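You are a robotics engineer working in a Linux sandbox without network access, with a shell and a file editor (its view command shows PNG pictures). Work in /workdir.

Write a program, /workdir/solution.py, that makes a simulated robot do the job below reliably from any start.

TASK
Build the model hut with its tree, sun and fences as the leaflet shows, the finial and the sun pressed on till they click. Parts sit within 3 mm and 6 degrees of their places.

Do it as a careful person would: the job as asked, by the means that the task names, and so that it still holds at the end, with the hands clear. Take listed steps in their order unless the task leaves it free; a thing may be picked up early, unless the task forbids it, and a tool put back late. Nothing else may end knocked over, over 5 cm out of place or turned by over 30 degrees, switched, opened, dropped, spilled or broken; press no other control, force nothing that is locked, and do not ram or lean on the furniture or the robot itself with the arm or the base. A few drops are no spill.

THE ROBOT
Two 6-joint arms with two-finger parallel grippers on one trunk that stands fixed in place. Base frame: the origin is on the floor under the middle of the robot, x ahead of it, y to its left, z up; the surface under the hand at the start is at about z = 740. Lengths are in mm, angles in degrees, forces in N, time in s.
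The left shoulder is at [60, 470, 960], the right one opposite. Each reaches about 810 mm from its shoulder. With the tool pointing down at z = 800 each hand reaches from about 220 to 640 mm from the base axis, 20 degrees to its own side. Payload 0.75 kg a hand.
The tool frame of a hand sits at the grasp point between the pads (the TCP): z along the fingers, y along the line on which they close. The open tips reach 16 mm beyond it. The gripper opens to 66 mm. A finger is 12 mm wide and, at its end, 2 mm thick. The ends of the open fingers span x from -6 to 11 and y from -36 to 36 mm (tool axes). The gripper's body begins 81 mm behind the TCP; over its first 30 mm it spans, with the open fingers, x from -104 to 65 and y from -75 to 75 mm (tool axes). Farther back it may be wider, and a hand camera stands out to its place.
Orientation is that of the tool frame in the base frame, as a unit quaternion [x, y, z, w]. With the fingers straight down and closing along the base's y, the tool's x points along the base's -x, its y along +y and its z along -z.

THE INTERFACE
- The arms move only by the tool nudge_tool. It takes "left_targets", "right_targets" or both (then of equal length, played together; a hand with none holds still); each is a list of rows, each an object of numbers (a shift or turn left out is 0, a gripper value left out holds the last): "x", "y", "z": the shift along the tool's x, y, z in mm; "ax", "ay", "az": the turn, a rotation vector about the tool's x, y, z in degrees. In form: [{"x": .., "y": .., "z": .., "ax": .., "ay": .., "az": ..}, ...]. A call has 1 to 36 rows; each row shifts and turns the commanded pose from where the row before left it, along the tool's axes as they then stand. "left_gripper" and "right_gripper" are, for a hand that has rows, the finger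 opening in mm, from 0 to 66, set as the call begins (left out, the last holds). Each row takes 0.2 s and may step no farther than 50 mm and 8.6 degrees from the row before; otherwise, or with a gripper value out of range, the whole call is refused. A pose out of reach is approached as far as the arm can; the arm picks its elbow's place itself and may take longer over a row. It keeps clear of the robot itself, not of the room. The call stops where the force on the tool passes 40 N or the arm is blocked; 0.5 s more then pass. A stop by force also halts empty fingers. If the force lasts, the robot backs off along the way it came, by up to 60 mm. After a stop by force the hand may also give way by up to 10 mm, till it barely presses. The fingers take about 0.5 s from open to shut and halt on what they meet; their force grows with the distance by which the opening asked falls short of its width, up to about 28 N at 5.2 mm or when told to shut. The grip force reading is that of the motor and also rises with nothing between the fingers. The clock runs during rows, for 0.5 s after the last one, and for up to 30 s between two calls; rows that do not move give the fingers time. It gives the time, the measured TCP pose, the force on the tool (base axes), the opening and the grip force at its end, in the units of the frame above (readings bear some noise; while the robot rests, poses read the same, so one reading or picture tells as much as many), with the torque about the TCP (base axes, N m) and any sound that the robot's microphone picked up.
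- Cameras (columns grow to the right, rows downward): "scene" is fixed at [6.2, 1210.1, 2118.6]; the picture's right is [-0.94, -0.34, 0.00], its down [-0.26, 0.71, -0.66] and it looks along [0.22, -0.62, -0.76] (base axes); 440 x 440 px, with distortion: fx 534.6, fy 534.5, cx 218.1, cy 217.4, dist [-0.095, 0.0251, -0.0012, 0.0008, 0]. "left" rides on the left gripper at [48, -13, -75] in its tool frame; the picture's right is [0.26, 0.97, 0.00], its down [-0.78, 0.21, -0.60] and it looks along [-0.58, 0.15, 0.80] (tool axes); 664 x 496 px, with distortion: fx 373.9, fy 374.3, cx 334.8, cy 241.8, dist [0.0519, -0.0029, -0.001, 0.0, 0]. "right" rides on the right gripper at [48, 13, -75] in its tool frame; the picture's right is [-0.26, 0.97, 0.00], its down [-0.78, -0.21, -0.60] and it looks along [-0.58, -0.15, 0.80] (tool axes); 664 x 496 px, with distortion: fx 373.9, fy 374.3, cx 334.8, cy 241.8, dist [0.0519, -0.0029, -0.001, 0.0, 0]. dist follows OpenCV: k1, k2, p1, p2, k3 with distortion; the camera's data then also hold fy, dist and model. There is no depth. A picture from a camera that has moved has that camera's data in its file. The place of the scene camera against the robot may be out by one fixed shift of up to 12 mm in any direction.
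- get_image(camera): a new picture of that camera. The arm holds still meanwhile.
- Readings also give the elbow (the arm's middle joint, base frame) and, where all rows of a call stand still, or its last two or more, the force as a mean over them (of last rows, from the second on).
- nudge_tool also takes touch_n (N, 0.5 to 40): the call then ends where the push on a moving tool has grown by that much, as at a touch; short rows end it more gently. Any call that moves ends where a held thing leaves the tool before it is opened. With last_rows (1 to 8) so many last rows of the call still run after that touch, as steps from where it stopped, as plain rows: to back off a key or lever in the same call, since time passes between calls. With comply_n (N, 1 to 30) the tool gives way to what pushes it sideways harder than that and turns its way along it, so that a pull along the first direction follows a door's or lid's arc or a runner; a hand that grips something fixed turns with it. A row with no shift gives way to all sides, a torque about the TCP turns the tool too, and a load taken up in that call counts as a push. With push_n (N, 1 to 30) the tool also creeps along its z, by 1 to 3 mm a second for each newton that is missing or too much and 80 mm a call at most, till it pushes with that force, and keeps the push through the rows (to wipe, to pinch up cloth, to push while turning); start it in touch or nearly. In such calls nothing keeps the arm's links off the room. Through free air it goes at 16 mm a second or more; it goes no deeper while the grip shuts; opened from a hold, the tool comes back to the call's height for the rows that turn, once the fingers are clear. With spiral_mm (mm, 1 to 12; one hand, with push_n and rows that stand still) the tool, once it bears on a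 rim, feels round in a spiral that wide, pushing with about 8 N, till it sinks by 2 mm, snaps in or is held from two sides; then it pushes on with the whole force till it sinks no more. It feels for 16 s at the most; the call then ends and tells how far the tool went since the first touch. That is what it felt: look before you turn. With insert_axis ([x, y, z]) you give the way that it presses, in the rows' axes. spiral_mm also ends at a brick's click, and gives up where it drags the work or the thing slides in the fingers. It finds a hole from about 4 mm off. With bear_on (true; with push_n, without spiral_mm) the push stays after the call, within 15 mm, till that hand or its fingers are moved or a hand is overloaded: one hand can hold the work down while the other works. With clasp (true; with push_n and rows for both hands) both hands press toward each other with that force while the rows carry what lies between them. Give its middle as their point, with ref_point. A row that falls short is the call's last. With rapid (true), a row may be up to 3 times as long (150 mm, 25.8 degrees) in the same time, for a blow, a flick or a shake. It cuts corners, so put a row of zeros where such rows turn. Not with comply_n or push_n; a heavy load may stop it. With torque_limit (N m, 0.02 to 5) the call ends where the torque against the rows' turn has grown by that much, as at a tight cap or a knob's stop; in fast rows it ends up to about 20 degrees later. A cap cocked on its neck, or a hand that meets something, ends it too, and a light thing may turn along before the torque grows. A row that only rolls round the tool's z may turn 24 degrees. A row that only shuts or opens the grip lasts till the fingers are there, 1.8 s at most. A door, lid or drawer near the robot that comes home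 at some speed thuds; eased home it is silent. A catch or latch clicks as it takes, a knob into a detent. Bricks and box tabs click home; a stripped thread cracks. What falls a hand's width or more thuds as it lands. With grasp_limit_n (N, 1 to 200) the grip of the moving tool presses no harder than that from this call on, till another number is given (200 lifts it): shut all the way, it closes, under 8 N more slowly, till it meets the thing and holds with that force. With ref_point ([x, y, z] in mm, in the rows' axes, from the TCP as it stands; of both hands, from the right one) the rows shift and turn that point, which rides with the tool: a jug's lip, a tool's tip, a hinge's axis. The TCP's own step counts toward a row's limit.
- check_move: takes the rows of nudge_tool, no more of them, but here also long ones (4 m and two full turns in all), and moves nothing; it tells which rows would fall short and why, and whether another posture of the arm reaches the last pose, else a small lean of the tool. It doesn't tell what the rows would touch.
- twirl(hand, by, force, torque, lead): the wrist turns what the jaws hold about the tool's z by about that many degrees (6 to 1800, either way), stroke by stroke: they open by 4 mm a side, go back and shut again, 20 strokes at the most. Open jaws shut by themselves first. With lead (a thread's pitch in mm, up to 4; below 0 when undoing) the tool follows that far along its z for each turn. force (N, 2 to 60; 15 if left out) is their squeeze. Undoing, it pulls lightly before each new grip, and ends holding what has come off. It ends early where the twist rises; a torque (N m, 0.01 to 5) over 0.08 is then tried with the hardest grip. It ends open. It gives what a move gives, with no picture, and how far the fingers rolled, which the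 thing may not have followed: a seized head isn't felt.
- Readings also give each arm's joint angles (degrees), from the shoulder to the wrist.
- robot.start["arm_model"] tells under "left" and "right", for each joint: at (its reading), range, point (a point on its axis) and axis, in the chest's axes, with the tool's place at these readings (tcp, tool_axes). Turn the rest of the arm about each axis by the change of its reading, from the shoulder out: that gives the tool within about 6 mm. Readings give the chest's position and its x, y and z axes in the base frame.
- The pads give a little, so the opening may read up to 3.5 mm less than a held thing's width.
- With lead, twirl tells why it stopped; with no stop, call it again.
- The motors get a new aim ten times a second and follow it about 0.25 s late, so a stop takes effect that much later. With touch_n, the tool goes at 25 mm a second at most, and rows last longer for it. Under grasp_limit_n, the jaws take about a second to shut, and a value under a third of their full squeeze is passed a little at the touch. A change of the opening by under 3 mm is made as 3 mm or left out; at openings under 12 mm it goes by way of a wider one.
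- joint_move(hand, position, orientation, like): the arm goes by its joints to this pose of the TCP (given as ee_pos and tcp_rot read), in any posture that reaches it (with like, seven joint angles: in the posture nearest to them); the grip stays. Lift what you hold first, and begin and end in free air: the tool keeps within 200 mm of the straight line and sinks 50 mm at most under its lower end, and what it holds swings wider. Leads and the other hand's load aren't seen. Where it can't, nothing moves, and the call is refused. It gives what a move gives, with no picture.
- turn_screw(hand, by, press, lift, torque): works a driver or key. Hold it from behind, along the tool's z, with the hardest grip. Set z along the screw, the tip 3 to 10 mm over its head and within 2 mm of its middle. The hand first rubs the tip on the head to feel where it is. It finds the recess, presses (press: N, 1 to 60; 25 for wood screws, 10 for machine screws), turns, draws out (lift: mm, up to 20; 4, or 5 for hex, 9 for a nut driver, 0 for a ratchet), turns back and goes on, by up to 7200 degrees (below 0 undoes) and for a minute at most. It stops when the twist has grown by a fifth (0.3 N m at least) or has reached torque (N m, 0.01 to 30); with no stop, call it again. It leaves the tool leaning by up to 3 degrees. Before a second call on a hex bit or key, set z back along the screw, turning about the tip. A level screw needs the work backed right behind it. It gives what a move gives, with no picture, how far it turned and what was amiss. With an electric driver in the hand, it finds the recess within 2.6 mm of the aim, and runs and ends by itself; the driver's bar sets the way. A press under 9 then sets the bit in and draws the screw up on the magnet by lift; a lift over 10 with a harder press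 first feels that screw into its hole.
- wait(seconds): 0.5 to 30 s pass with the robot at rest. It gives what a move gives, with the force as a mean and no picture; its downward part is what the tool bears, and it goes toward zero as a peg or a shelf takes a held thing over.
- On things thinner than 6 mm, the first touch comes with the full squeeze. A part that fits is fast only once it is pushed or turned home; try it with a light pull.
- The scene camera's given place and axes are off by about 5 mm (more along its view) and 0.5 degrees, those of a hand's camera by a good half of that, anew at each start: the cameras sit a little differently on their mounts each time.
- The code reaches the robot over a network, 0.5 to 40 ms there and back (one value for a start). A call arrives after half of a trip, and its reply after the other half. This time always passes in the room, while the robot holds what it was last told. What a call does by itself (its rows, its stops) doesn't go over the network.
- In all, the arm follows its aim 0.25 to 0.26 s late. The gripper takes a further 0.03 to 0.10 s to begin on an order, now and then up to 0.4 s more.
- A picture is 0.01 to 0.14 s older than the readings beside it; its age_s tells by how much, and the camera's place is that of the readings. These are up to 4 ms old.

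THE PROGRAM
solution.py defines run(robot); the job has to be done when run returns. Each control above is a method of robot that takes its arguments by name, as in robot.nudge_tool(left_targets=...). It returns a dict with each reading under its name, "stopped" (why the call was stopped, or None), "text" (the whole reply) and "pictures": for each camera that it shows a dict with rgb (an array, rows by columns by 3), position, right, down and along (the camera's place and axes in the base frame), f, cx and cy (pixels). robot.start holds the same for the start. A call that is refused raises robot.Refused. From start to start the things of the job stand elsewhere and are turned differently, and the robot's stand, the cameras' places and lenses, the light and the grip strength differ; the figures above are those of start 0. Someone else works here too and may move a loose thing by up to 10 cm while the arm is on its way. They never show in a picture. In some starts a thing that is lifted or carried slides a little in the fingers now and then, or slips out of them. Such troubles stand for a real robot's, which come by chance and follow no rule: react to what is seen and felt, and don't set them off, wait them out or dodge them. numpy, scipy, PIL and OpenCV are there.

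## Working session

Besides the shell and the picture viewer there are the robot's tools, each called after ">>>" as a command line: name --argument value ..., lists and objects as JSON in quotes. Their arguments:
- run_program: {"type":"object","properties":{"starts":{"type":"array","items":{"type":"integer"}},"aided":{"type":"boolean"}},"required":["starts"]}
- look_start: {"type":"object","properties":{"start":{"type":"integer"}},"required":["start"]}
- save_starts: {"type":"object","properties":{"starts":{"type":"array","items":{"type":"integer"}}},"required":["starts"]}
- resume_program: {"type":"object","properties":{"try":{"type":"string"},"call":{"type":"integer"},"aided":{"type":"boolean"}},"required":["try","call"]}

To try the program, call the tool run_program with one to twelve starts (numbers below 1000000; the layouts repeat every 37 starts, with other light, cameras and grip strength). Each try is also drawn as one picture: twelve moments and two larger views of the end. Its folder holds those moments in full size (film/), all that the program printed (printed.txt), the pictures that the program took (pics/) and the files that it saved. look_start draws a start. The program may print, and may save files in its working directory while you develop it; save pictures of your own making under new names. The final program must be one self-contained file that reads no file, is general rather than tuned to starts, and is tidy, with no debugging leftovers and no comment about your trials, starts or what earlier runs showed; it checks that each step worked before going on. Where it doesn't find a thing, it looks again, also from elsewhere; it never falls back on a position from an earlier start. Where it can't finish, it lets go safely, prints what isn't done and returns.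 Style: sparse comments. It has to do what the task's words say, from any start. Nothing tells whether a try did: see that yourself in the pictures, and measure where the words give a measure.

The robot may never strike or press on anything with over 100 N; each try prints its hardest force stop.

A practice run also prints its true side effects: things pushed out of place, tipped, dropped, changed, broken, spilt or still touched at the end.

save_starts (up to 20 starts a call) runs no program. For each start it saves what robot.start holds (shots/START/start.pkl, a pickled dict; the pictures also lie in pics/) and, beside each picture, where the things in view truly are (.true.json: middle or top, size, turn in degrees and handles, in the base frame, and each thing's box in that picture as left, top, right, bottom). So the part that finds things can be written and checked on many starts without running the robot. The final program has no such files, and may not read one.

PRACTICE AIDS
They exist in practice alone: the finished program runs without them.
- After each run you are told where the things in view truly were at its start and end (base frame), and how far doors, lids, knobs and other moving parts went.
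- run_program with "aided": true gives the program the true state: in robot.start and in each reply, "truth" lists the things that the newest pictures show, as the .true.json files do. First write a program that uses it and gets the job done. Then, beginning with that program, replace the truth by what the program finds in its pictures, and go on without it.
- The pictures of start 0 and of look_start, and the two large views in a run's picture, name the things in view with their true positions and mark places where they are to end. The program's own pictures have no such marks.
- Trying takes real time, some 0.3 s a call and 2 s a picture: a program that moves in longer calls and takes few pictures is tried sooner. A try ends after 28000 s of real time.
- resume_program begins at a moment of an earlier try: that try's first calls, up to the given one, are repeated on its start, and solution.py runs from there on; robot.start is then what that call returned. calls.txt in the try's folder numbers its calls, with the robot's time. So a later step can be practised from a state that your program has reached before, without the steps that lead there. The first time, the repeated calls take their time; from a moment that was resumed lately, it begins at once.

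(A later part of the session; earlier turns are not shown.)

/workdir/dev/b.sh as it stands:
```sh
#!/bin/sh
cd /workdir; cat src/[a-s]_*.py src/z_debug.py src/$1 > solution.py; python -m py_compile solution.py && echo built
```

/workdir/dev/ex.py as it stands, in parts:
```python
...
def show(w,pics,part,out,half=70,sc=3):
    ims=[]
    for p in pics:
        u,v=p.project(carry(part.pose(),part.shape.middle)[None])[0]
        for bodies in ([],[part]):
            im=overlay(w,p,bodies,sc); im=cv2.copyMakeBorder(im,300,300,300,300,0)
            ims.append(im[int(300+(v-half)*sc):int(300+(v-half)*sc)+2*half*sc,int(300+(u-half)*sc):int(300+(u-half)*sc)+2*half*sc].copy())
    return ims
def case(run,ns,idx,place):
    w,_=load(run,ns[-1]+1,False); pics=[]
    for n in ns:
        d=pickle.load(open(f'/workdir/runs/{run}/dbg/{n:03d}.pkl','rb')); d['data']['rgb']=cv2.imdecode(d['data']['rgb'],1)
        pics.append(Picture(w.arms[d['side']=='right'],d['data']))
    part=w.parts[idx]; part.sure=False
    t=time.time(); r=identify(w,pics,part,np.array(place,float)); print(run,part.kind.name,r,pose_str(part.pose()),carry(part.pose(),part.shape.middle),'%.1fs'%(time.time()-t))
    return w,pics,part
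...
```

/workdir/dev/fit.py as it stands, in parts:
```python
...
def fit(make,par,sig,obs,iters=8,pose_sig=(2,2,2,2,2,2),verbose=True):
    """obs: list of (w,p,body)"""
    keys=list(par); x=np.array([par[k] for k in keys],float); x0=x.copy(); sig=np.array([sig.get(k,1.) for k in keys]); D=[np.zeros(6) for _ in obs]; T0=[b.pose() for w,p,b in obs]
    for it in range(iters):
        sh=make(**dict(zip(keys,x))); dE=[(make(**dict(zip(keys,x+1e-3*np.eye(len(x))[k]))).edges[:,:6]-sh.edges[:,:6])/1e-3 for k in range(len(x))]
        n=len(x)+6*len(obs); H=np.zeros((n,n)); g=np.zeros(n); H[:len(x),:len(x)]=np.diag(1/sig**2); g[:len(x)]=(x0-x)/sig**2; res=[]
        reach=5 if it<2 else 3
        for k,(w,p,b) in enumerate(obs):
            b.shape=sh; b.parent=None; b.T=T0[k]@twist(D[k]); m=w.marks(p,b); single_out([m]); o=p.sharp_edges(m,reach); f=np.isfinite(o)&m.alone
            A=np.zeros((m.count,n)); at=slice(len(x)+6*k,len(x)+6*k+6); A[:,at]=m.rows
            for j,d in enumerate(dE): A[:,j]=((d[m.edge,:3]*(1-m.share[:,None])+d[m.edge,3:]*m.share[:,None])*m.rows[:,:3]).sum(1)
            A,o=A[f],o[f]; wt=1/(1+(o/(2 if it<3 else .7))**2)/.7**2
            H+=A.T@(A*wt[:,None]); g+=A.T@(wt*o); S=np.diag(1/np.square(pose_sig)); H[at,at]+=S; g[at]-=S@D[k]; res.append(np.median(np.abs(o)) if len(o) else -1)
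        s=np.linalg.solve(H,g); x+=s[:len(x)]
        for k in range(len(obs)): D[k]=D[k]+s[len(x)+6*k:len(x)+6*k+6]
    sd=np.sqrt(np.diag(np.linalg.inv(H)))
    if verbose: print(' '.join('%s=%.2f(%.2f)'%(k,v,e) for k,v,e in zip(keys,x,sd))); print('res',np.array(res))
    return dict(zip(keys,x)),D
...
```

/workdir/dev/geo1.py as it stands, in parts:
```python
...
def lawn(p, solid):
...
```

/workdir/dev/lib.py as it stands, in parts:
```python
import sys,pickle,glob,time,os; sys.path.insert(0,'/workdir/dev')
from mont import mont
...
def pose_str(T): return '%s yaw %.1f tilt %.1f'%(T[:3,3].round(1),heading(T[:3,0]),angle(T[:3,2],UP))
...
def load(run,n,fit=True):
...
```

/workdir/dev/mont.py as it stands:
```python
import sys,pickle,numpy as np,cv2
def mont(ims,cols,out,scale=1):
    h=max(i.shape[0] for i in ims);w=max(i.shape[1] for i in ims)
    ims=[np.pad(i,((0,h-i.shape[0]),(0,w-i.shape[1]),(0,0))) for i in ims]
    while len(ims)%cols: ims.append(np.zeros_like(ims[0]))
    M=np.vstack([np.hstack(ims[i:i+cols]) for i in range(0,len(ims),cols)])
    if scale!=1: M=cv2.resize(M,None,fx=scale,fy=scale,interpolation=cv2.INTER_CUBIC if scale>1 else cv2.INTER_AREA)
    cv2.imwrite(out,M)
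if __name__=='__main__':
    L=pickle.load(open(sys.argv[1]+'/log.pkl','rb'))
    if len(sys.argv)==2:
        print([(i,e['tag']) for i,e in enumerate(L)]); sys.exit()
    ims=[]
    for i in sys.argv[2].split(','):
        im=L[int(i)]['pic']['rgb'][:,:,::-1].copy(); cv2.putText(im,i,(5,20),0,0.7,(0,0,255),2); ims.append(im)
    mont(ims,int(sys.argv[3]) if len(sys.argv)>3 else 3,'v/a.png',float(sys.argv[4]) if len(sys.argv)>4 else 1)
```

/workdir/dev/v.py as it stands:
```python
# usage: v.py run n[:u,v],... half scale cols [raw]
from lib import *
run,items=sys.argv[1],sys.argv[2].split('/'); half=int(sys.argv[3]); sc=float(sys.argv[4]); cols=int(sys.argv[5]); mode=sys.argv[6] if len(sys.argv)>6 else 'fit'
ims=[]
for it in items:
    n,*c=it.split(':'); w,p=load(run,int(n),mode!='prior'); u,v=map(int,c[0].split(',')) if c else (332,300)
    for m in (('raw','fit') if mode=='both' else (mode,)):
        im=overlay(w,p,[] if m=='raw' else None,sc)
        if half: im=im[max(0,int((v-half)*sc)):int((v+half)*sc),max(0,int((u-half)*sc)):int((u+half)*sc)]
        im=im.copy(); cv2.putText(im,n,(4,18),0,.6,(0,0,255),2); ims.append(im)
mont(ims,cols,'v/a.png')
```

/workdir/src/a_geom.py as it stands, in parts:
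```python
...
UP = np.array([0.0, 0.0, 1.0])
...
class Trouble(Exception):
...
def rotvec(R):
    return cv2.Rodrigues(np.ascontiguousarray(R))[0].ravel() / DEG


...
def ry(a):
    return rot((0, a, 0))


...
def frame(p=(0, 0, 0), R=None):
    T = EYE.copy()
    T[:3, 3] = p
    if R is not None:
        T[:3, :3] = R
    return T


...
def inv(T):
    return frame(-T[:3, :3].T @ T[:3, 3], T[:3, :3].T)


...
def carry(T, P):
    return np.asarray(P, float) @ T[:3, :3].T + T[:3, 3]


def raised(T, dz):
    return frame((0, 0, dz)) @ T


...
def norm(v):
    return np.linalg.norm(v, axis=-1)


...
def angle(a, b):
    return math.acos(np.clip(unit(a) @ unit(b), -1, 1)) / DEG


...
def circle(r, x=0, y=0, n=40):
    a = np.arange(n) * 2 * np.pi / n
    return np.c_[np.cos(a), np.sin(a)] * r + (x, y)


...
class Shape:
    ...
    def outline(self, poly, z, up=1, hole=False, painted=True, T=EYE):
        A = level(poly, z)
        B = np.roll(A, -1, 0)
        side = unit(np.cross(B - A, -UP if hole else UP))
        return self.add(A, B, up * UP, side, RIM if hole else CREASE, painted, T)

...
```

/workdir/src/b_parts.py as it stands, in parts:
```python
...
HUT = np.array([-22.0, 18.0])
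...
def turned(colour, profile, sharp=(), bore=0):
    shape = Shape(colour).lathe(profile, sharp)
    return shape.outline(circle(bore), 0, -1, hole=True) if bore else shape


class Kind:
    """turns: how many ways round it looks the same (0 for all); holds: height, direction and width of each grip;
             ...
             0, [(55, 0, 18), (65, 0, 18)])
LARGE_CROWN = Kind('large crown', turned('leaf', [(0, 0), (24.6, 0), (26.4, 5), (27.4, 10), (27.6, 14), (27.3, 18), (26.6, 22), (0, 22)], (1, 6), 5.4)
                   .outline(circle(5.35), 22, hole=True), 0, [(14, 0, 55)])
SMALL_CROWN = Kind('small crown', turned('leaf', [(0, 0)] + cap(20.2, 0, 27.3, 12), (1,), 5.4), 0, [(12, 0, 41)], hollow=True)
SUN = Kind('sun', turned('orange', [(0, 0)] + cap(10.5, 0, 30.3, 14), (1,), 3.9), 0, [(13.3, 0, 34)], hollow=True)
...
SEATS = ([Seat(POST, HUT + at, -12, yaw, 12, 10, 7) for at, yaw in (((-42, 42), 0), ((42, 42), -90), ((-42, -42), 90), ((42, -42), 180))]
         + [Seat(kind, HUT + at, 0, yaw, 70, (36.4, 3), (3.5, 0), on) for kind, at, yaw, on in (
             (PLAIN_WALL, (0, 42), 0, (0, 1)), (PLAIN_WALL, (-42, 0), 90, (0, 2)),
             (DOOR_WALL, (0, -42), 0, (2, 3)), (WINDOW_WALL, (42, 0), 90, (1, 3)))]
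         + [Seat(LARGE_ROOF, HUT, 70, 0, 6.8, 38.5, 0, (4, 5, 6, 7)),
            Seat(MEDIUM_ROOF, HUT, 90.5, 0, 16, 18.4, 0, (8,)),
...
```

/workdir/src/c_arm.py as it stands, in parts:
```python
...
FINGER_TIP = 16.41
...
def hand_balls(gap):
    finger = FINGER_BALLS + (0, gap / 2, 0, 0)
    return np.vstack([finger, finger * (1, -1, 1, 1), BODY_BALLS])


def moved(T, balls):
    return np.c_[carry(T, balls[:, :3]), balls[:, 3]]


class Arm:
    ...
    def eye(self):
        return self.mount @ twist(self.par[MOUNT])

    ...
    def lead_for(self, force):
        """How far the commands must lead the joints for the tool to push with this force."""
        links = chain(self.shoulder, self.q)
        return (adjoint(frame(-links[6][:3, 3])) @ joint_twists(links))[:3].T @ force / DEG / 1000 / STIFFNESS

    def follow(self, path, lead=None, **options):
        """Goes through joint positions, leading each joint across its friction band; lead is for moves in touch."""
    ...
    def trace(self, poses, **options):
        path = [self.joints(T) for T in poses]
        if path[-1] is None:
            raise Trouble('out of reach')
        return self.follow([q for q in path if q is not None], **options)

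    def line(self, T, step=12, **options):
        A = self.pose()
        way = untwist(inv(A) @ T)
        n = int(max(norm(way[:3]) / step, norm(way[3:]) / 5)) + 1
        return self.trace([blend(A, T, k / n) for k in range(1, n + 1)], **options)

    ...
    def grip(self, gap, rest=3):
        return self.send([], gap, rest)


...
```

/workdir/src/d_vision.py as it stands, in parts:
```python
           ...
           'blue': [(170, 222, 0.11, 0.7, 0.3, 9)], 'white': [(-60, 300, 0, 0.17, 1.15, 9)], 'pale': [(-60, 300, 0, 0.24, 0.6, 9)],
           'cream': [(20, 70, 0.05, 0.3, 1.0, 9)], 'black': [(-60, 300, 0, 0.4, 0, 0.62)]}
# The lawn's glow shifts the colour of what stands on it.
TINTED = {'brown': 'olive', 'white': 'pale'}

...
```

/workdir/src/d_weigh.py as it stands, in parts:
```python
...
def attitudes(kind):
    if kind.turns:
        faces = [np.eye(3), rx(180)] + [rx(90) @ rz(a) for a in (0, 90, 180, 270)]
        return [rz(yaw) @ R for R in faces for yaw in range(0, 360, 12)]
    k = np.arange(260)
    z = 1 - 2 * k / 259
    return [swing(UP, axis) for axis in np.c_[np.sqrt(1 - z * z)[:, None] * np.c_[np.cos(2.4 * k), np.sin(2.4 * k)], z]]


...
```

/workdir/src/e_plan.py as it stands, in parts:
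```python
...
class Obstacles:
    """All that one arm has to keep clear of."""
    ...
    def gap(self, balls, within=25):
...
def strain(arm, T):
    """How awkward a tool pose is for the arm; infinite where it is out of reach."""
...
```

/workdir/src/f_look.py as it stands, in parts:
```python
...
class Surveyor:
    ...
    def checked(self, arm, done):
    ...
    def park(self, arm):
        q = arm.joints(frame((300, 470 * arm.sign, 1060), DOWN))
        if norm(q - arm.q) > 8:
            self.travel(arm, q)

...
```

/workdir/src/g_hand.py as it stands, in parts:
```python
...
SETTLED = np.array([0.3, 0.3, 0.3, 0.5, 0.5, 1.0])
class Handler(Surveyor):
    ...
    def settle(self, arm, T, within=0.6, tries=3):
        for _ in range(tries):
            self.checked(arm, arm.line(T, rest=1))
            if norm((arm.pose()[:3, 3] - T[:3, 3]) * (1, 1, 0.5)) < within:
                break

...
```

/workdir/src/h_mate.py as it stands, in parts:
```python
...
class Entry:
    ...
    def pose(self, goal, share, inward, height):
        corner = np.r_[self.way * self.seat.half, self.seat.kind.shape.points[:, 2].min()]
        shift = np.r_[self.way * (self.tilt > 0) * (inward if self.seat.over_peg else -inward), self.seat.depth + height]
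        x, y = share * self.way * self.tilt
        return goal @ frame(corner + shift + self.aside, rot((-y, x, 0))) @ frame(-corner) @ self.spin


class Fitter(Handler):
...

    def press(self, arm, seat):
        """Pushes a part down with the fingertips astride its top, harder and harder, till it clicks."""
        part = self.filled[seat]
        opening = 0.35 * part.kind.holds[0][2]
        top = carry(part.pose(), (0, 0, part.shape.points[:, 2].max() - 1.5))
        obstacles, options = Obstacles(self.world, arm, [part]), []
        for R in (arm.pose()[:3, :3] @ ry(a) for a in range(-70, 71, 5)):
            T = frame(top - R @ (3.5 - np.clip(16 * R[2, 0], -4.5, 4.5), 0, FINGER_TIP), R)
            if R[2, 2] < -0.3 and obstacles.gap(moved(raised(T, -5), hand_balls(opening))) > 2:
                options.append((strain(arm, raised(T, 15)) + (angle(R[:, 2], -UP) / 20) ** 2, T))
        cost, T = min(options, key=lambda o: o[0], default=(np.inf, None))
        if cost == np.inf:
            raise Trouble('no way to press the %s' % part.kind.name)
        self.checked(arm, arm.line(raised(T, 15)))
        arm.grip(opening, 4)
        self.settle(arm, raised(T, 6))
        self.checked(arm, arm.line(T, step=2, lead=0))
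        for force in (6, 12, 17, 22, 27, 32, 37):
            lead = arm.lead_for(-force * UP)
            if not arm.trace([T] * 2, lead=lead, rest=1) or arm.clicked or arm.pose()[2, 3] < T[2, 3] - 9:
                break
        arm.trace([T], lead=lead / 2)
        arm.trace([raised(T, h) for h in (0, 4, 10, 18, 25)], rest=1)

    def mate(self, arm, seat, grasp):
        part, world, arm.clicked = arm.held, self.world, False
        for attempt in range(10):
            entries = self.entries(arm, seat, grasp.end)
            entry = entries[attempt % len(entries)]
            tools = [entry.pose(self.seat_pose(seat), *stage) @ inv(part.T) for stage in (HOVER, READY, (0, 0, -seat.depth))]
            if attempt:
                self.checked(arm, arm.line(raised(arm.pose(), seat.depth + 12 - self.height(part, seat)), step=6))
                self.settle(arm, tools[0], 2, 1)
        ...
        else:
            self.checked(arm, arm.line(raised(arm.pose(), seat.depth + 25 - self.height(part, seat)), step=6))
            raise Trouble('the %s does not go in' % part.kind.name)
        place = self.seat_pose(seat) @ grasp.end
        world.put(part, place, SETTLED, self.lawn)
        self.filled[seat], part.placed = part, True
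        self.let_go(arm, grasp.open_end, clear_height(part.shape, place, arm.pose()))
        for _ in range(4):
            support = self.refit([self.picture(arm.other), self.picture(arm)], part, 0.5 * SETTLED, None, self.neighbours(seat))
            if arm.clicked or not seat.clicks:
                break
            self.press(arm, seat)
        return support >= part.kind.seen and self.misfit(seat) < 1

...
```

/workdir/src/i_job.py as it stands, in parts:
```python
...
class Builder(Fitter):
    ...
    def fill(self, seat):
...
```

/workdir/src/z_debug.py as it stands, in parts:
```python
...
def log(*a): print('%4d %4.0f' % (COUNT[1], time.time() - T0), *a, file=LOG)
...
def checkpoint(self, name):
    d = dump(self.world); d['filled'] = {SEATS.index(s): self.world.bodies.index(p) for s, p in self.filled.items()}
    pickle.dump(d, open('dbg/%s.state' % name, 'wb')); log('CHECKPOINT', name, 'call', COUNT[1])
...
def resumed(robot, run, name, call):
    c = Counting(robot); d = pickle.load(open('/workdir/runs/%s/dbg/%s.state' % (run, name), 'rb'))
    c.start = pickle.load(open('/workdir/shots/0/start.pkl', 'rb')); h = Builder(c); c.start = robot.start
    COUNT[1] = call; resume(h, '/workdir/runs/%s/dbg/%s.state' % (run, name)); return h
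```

View /workdir/v/a.png

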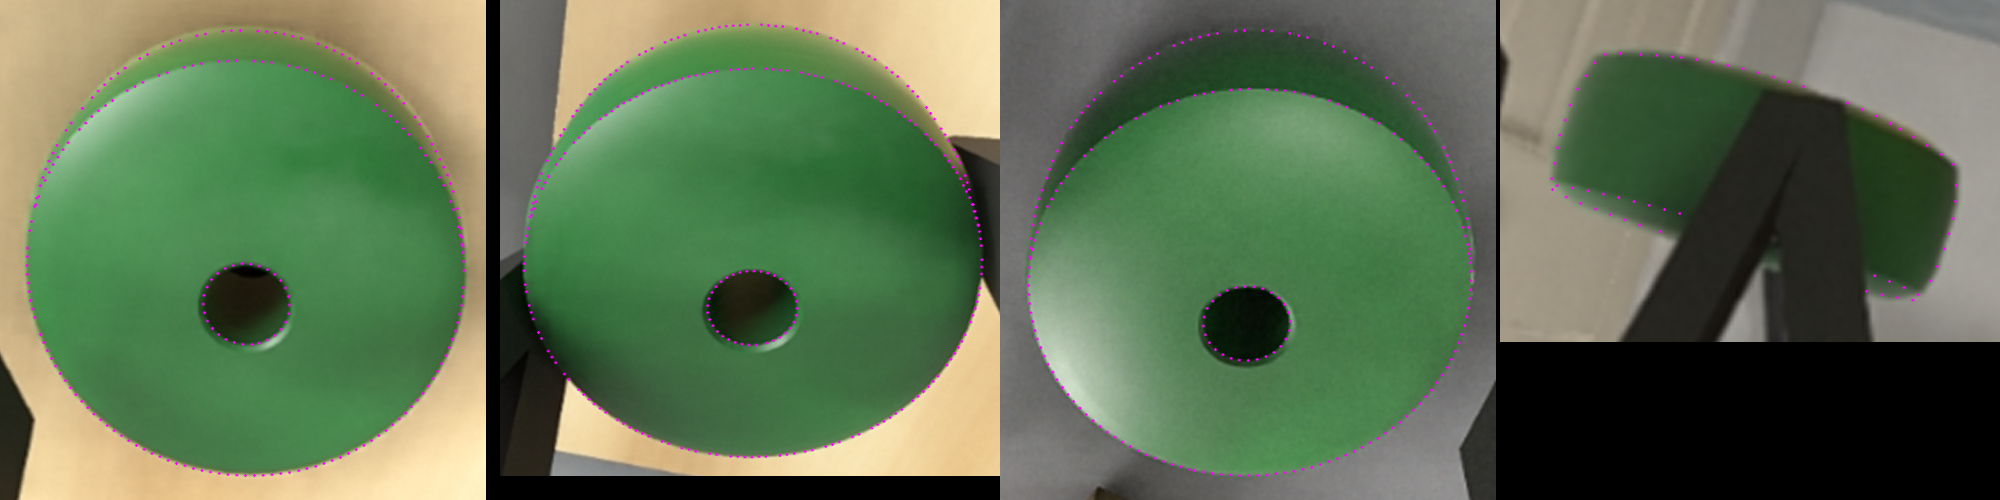

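```bash
cd /workdir && cat > dev/sub.py <<'E'
def sub(p,a,b):
    p='/workdir/src/'+p; s=open(p).read(); assert s.count(a)==1,(p,s.count(a),a); open(p,'w').write(s.replace(a,b))
def between(p,a,b,new):
    p='/workdir/src/'+p; s=open(p).read(); i=s.index(a); j=s.index(b,i) if b else len(s); open(p,'w').write(s[:i]+new+s[j:])
E
python - <<'E'
import sys; sys.path.insert(0,'/workdir/dev')
from sub import *
between('b_parts.py',"LARGE_CROWN = Kind","SMALL_CROWN =","""LARGE_CROWN = Kind('large crown', turned('leaf', [(0, 0), (19, 0), (26.4, 2), (27.8, 8), (27.8, 14), (26.7, 20.7), (5.8, 22), (0, 22)], (5,), 5.3)
                   .outline(circle(5.3), 22, hole=True), 0, [(14, 0, 55)])
""")
sub('d_vision.py',"""'cream': [(20, 70, 0.05, 0.3, 1.0, 9)], 'black': [(-60, 300, 0, 0.4, 0, 0.62)]}
# The lawn's glow shifts the colour of what stands on it.
TINTED = {'brown': 'olive', 'white': 'pale'}""","""'cream': [(20, 70, 0.05, 0.3, 1.0, 9)], 'ivory': [(10, 80, 0.05, 0.5, 0.35, 9)], 'green': [(70, 165, 0.15, 1, 0.08, 9)],
           'black': [(-60, 300, 0, 0.4, 0, 0.62)]}
# Shade and the lawn's glow shift the colour of a part.
TINTED = {'brown': 'olive', 'white': 'pale', 'cream': 'ivory', 'leaf': 'green'}""")
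sub('d_weigh.py',"    z = 1 - 2 * k / 259","    z = 1 - (1 if kind is LARGE_CROWN else 2) * k / 259")
E
cat > src/t_res.py <<'E'
def run(robot):
    h = resumed(robot, '016_start0', 'seat14', 585); w = h.world
    try:
        for k, seat in list(enumerate(SEATS))[14:]:
            checkpoint(h, 'seat%d' % k)
            h.fill(seat)
        for a in h.arms: h.park(a)
    except Exception:
        log(traceback.format_exc()); print(traceback.format_exc()[-300:])
E
python - <<'E'
import sys; sys.path.insert(0,'/workdir/dev')
from sub import *
between('h_mate.py',"    def press(","    def mate(",'''    def press(self, arm, seat):
        """Pushes a part down with the fingertips astride its top."""
        part = self.filled[seat]
        opening = 0.6 * part.kind.holds[0][2] - 8.5
        top = carry(part.pose(), (0, 0, part.shape.points[:, 2].max() - 1.8))
        obstacles, options = Obstacles(self.world, arm, [part]), []
        for R in (arm.pose()[:3, :3] @ ry(a) for a in range(-70, 71, 5)):
            T = frame(top - R @ (3.5 - np.clip(16 * R[2, 0], -4.5, 4.5), 0, FINGER_TIP), R)
            if R[2, 2] < -0.3 and obstacles.gap(moved(raised(T, -5), hand_balls(opening))) > 2:
                options.append((strain(arm, raised(T, 15)) + (angle(R[:, 2], -UP) / 12) ** 2, T))
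        cost, T = min(options, key=lambda o: o[0], default=(np.inf, None))
        if cost == np.inf:
            raise Trouble('no way to press the %s' % part.kind.name)
        self.checked(arm, arm.line(raised(T, 16)))
        arm.grip(opening, 5)
        self.settle(arm, raised(T, 7))
        self.checked(arm, arm.line(T, step=2, lead=0))
        sideways, firm = np.zeros(3), 0
        for force in range(6, 64, 4):
            lead = arm.lead_for(sideways - force * UP)
            done = arm.trace([T] * 2, lead=lead, rest=2)
            miss = (T - arm.pose())[:3, 3]
            sideways += miss * (1, 1, 0)
            firm += arm.reply.get(arm.side + '_mean force', UP)[2] > 24
            if not done or firm == 2 or norm(miss) > 8:
                break
        arm.follow([arm.q], lead=lead / 2)
        for _ in range(2):
            if arm.line(raised(T, 22), step=5, rest=1):
                break

''')
sub('h_mate.py',"""            if arm.clicked or not seat.clicks:
                break
""","""            if _ or not seat.clicks:
                break
""")
sub('h_mate.py',"part, 0.5 * SETTLED, None","part, 0.5 * SETTLED + (0, 0, seat.clicks, 0, 0, 0), None")
E
dev/b.sh t_res.py
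```

```text
built
```

>>> resume_program --try "016_start0" --call 585

```text
start 0: the program ran to its end; ended at 1194 s after 88 calls; force stops 0; side effects: none; picture: runs/019_start0/film.png
truly, at the start (base frame, mm): model lawn middle [465.0, 174.0, 753.0], turned 0.0 degrees; grooved corner post middle [354.0, 531.0, 789.0], turned -90.0 degrees; grooved corner post middle [354.0, 475.0, 789.0], turned -90.0 degrees; grooved corner post middle [354.0, 419.0, 789.0], turned -90.0 degrees; grooved corner post middle [353.0, 363.0, 789.0], turned -90.0 degrees; door wall middle [492.0, 501.0, 783.0], turned -90.0 degrees; window wall middle [491.0, 391.0, 783.0], turned -90.0 degrees; plain wall middle [567.0, 500.0, 783.0], turned -90.0 degrees; plain wall middle [566.0, 390.0, 783.0], turned -90.0 degrees; picket fence middle [420.0, 502.0, 770.0], turned -90.0 degrees; picket fence middle [419.0, 392.0, 770.0], turned -90.0 degrees; large roof tier middle [532.0, -151.0, 772.0], turned -93.0 degrees; medium roof tier middle [379.0, -135.0, 776.0], turned -93.0 degrees; small roof tier middle [339.0, -323.0, 773.0], turned -145.0 degrees; tree trunk middle [443.0, -292.0, 801.0], turned -93.0 degrees; large tree crown middle [501.0, -284.0, 769.0], turned -93.0 degrees
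truly, at the end (base frame, mm): model lawn middle [419.0, 177.0, 753.0], turned 1.0 degrees; grooved corner post middle [439.0, 237.0, 795.0], turned -179.0 degrees; grooved corner post middle [354.0, 237.0, 795.0], turned -89.0 degrees; plain wall middle [396.0, 237.0, 801.0], turned -180.0 degrees; picket fence middle [419.0, 502.0, 770.0], turned -90.0 degrees; picket fence middle [419.0, 392.0, 770.0], turned -90.0 degrees; large roof tier middle [397.0, 194.0, 850.0], turned 15.0 degrees; medium roof tier middle [397.0, 194.0, 875.0], turned -179.0 degrees; small roof tier middle [397.0, 193.0, 897.0], turned 36.0 degrees; tree trunk middle [527.0, 218.0, 809.0], turned -46.0 degrees; large tree crown middle [526.0, 218.0, 839.0], turned -14.0 degrees; small tree crown middle [466.0, -7.0, 754.0], turned 169.0 degrees; sun pole middle [290.0, 248.0, 829.0], turned -120.0 degrees; roof finial middle [397.0, 193.0, 912.0], turned 45.0 degrees; wooden sun middle [486.0, 294.0, 756.0], turned -47.0 degrees; hut roof board middle [455.0, -194.0, 749.0], turned -93.0 degrees
r
  File "solution.py", line 2032, in g
    note(self, *a, **k); return f(self, *a, **k)
                                ~^^^^^^^^^^^^^^^
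  File "solution.py", line 1689, in take
    raise Trouble('the %s is not where it was' % part.kind.name)
<run_path>.Trouble: the small crown is not where it was
```

```bash
cd /workdir && cut -c1-190 runs/019_start0/log.txt | grep -v '    at'
```

```text
 585   82 CHECKPOINT seat14 call 585
 585   87 TAKE large crown right cost 1.7 lean 0 [ 0.  0. 14.] 55 66 66 from [ 511.3 -277.9  758. ] yaw -3 tilt 0.0 to [320.   0. 740.]
 588   93    pic 1 r tra:99 lc:86
 595   99    pic 2 r tra:100 lc:98
 595   99  held 54.1 [-0.48  0.06 -1.24 -0.13  0.05  0.15]
 597  102    pic 3 r law:34 tra:100 lc:97
 604  107    pic 4 r law:100 tra:100 lc:97
 604  107  set down
 604  108 TAKE large crown left cost 1.7 lean 10 [ 0.  0. 14.] 55 66 66 from [319.1  -0.7 740.5] yaw 75 tilt 0.1 to [535. 225. 828.]
 607  113    pic 5 l tra:65 lc:92
 615  118    pic 6 l tra:67 lc:98
 615  118  held 54.7 [-0.64 -0.06 -0.06 -0.01  0.14  0.08]
 619  127    pic 7 r law:100 tra:99 lc:83 pos:100 tru:95
 619  127    pic 8 l law:98 tra:100 lc:93 tru:88
 619  127  sight 0.88 hold [ -4.32  -0.05 -20.83] rel [ 0.08 -1.23 62.42 -1.15 -0.01 -0.  ] sd [0.19 0.22 0.15 0.17 0.16 0.78] seat [-0.24  0.28  0.18]
 632  143  ENTER lc True [0.71 0.71] [0 0] [-1.12 -0.06 -0.17  0.    0.1   0.  ]
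 636  147    pic 9 r law:98 tra:99 lc:93 pos:84 tru:90
 636  147    pic 10 l law:98 tra:100 lc:90 tru:100
 636  147 MATED large crown True [-0.49 -0.03 -0.19  0.31 -0.44  0.  ] misfit 0.27
 636  147 CHECKPOINT seat15 call 636
 639  151    pic 11 r tra:93
 641  155    pic 12 r tra:100
 644  160    pic 13 r law:95 tra:95 tra:99
 644  162 EXAMINE small crown True [ 667. -198.  756.] [ 671.2 -197.2  742.7] yaw -0 tilt 0.0
 644  165 TAKE small crown right cost 3.8 lean 30 [ 0.  0. 12.] 41 57 57 from [ 671.2 -197.2  742.7] yaw -0 tilt 0.0 to [410.   0. 740.]
 646  169    pic 14 r sc:79
 655  175    pic 15 r sc:78
 655  175  held 40.2 [ 0.08 -0.21  1.56 -0.53  1.79  0.31]
 657  180    pic 16 r law:78 tra:100 sc:78
 664  186    pic 17 r law:92 tra:100 sc:49
 664  186    pic 17 r law:94 tra:100 sc:53
 664  186  set down
 667  191    pic 18 l law:91 tra:99
 669  194    pic 19 l law:100 tra:45
 671  198    pic 20 l law:91 tra:76
 671  200 EXAMINE small crown True [412.   1. 754.] [411.4  -0.4 743.6] yaw 0 tilt 0.1
 671  200 TAKE small crown left cost 1.8 lean 10 [ 0.  0. 12.] 41 57 57 from [411.4  -0.4 743.6] yaw 0 tilt 0.1 to [535. 225. 850.]
 673  205    pic 21 l tra:58 sc:0
 673  205    pic 21 l tra:58 sc:0
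 673  205 Traceback (most recent call last):
  File "solution.py", line 2076, in run
    h.fill(seat)
    ~~~~~~^^^^^^
  File "solution.py", line 1976, in fill
    self.take(part, grasp)
    ~~~~~~~~~^^^^^^^^^^^^^
  File "solution.py", line 2027, in g
    r = f(self, *a, **k); note(self, r, *a, **k); return r
  File "solution.py", line 2032, in g
    note(self, *a, **k); return f(self, *a, **k)
                                ~^^^^^^^^^^^^^^^
  File "solution.py", line 1689, in take
    raise Trouble('the %s is not where it was' % part.kind.name)
<run_path>.Trouble: the small crown is not where it was
```

```bash
cd /workdir && cat > dev/f7.py <<'E'
from fit import *
import ex
R='019_start0'; o=[]
for n in (17,18,19,20):
    w,p=load(R,n); b=w.parts[18]; w2,_=load(R,21,False); b.parent=None; b.T=frame((*w2.parts[18].pose()[:2,3],740)); o.append((w,p,b))
for n in (15,16,14):
    w,p=load(R,n); o.append((w,p,w.parts[18]))
w,pics,part=ex.case('013_start13',(15,16,17),18,(544,-496,778)); T=part.pose()
for p in pics:
    w2,_=load('013_start13',18,False); b=w2.parts[18]; b.parent,b.T=None,T.copy(); o.append((w2,p,b))
def mk(r0,r1,z1,r2,r3,r4,r5,r6,h,q): return turned('leaf',[(0,0),(r0,0),(r1,z1),(r2,9),(r3,14),(r4,18.5),(r5,22.5),(r6,25.5),(0,h)],(),q)
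fit(mk,dict(r0=17,r1=20.5,z1=3,r2=21,r3=20,r4=17.5,r5=14,r6=8,h=27.3,q=5.4),dict(h=.2,r0=3,r2=.2,r4=2,r5=2,r6=3,z1=2),o,pose_sig=(2,2,1.5,1,1,1),iters=16)
for w,p,b in o: print(pose_str(b.pose()))
show(o,380,cols=5)
E
python dev/f7.py 2>&1 | tail -13
```

```text
013_start13 small crown True [ 549.9 -507.6  765. ] yaw -144.8 tilt 179.1 [ 549.76 -507.71  751.32] 2.0s
r0=17.00(3.00) r1=20.55(0.08) z1=2.01(0.17) r2=21.15(0.07) r3=20.49(0.07) r4=18.50(0.09) r5=14.59(0.16) r6=9.00(0.28) h=27.30(0.20) q=5.35(0.07)
res [0.33 0.37 0.29 0.32 0.65 0.55 0.49 0.25 0.37 0.37]
[411.2  -0.1 740.7] yaw 0.1 tilt 0.9
[411.9  -0.1 741. ] yaw 0.1 tilt 0.3
[411.4  -0.3 741.7] yaw 0.0 tilt 1.4
[411.7   0.4 740.9] yaw -0.2 tilt 0.7
[ 669.6 -201.2  774.1] yaw 30.5 tilt 2.3
[410.2  -1.1 770.8] yaw 90.9 tilt 1.2
[ 671.2 -197.2  741.7] yaw 29.9 tilt 0.5
[ 550.8 -508.2  765.3] yaw -144.9 tilt 179.1
[ 549.8 -508.4  767. ] yaw -144.9 tilt 179.4
[ 549.2 -508.3  765.4] yaw -144.8 tilt 179.6
```

View /workdir/v/a.png

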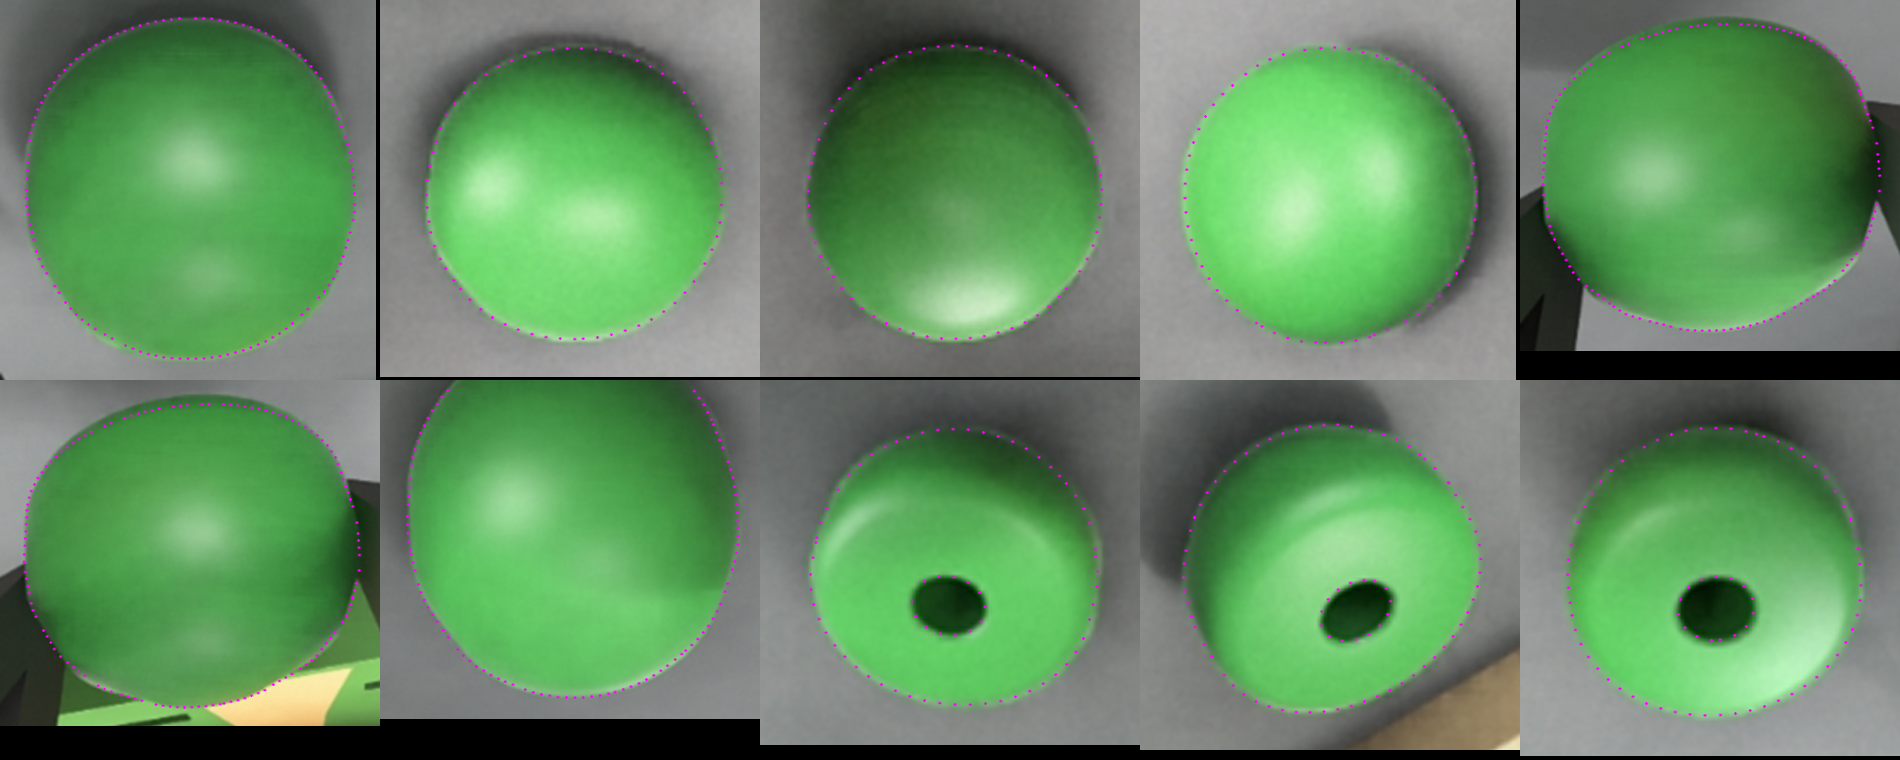

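```bash
cd /workdir && sed -i 's/reach=5 if it<2 else 3/reach=7 if it<5 else 3/' dev/fit.py && python - <<'E'
s=open('/workdir/dev/f7.py').read()
i=s.index('def mk'); j=s.index('for w,p,b in o: print')
s=s[:i]+"""def mk(r1,z1,r2,z2,r3,z3,r4,z4,r5,z5,h,q): return turned('leaf',[(0,0),(17,0),(r1,z1),(r2,z2),(r3,z3),(r4,z4),(r5,z5),(0,h)],(),q)
fit(mk,dict(r1=20.3,z1=1.5,r2=21.1,z2=9,r3=20.3,z3=16,r4=16.5,z4=22,r5=9,z5=25.5,h=27.3,q=5.4),dict(h=.2,r2=.2,z2=2,z3=2,z4=2,r4=2,r5=2,z5=2,z1=2),o,pose_sig=(2.5,2.5,1.5,4,4,1),iters=24)
"""+s[j:]
open('/workdir/dev/f7.py','w').write(s)
E
python dev/f7.py 2>&1 | tail -12
```

```text
r1=19.95(0.12) z1=1.69(0.35) r2=20.94(0.07) z2=4.54(0.30) r3=21.04(0.07) z3=13.50(0.24) r4=17.17(0.10) z4=21.71(0.24) r5=8.09(0.44) z5=26.78(0.30) h=27.30(0.20) q=5.34(0.08)
res [0.17 0.22 0.17 0.18 0.23 0.13 0.17 0.25 0.15 0.29]
[411.2  -0.4 740. ] yaw 0.0 tilt 0.8
[411.7  -0.3 739.6] yaw -0.1 tilt 2.8
[411.6  -0.7 740.3] yaw -0.0 tilt 2.7
[411.6   0.5 739.9] yaw -0.1 tilt 1.0
[ 669.8 -201.1  773.1] yaw 29.8 tilt 1.1
[410.3  -0.6 769.8] yaw 90.8 tilt 2.2
[ 671.5 -197.2  740.2] yaw 30.2 tilt 1.7
[ 551.2 -508.5  764.8] yaw -144.8 tilt 178.2
[ 549.8 -507.6  766.5] yaw -145.0 tilt 178.9
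[ 549.5 -508.2  766.1] yaw -145.0 tilt 178.9
```

```bash
cd /workdir && python - <<'E'
import sys; sys.path.insert(0,'/workdir/dev')
from sub import *
between('b_parts.py',"SMALL_CROWN = Kind","SUN = Kind","""SMALL_CROWN = Kind('small crown', turned('leaf', [(0, 0), (17, 0), (20, 1.7), (21, 4.5), (21, 13.5), (17.2, 21.7), (8.1, 26.6), (0, 27.3)], (), 5.35),
                   0, [(13, 0, 42)], hollow=True)
""")
E
python dev/v.py 013_start13 18/19 0 1.4 2 fit; python - <<'E'
import sys; sys.path.insert(0,'/workdir/dev')
from lib import *
for n in (18,19):
    w,p=load('013_start13',n); T=inv(w.lawn.pose())@p.pose()@inv(p.arm.eye()); print(n,carry(T,(2.7,0,FINGER_TIP))-(*HUT,0),rotvec(T[:3,:3]),p.gap, p.q)
E
sed -n 38,52p runs/013_start13/calls.txt
```

```text
18 [  4.08 -44.24  24.9 ] [-123.59  123.95    7.97] 65.9 [-42.33  50.07  59.93  -2.99  65.77  27.1 ]
19 [  0.16 -43.31   2.83] [-123.23  123.19    8.03] 65.9 [-41.75  52.41  59.89  -3.96  63.26  28.06]
38 96.6 s get_image
39 109.0 s nudge_tool
40 113.0 s nudge_tool
41 113.0 s get_image
42 114.4 s nudge_tool
43 115.3 s nudge_tool
44 116.3 s nudge_tool
45 116.3 s get_image
46 117.4 s nudge_tool
47 118.4 s nudge_tool
48 119.3 s nudge_tool
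49 120.9 s nudge_tool
50 122.2 s nudge_tool
51 124.2 s nudge_tool
```

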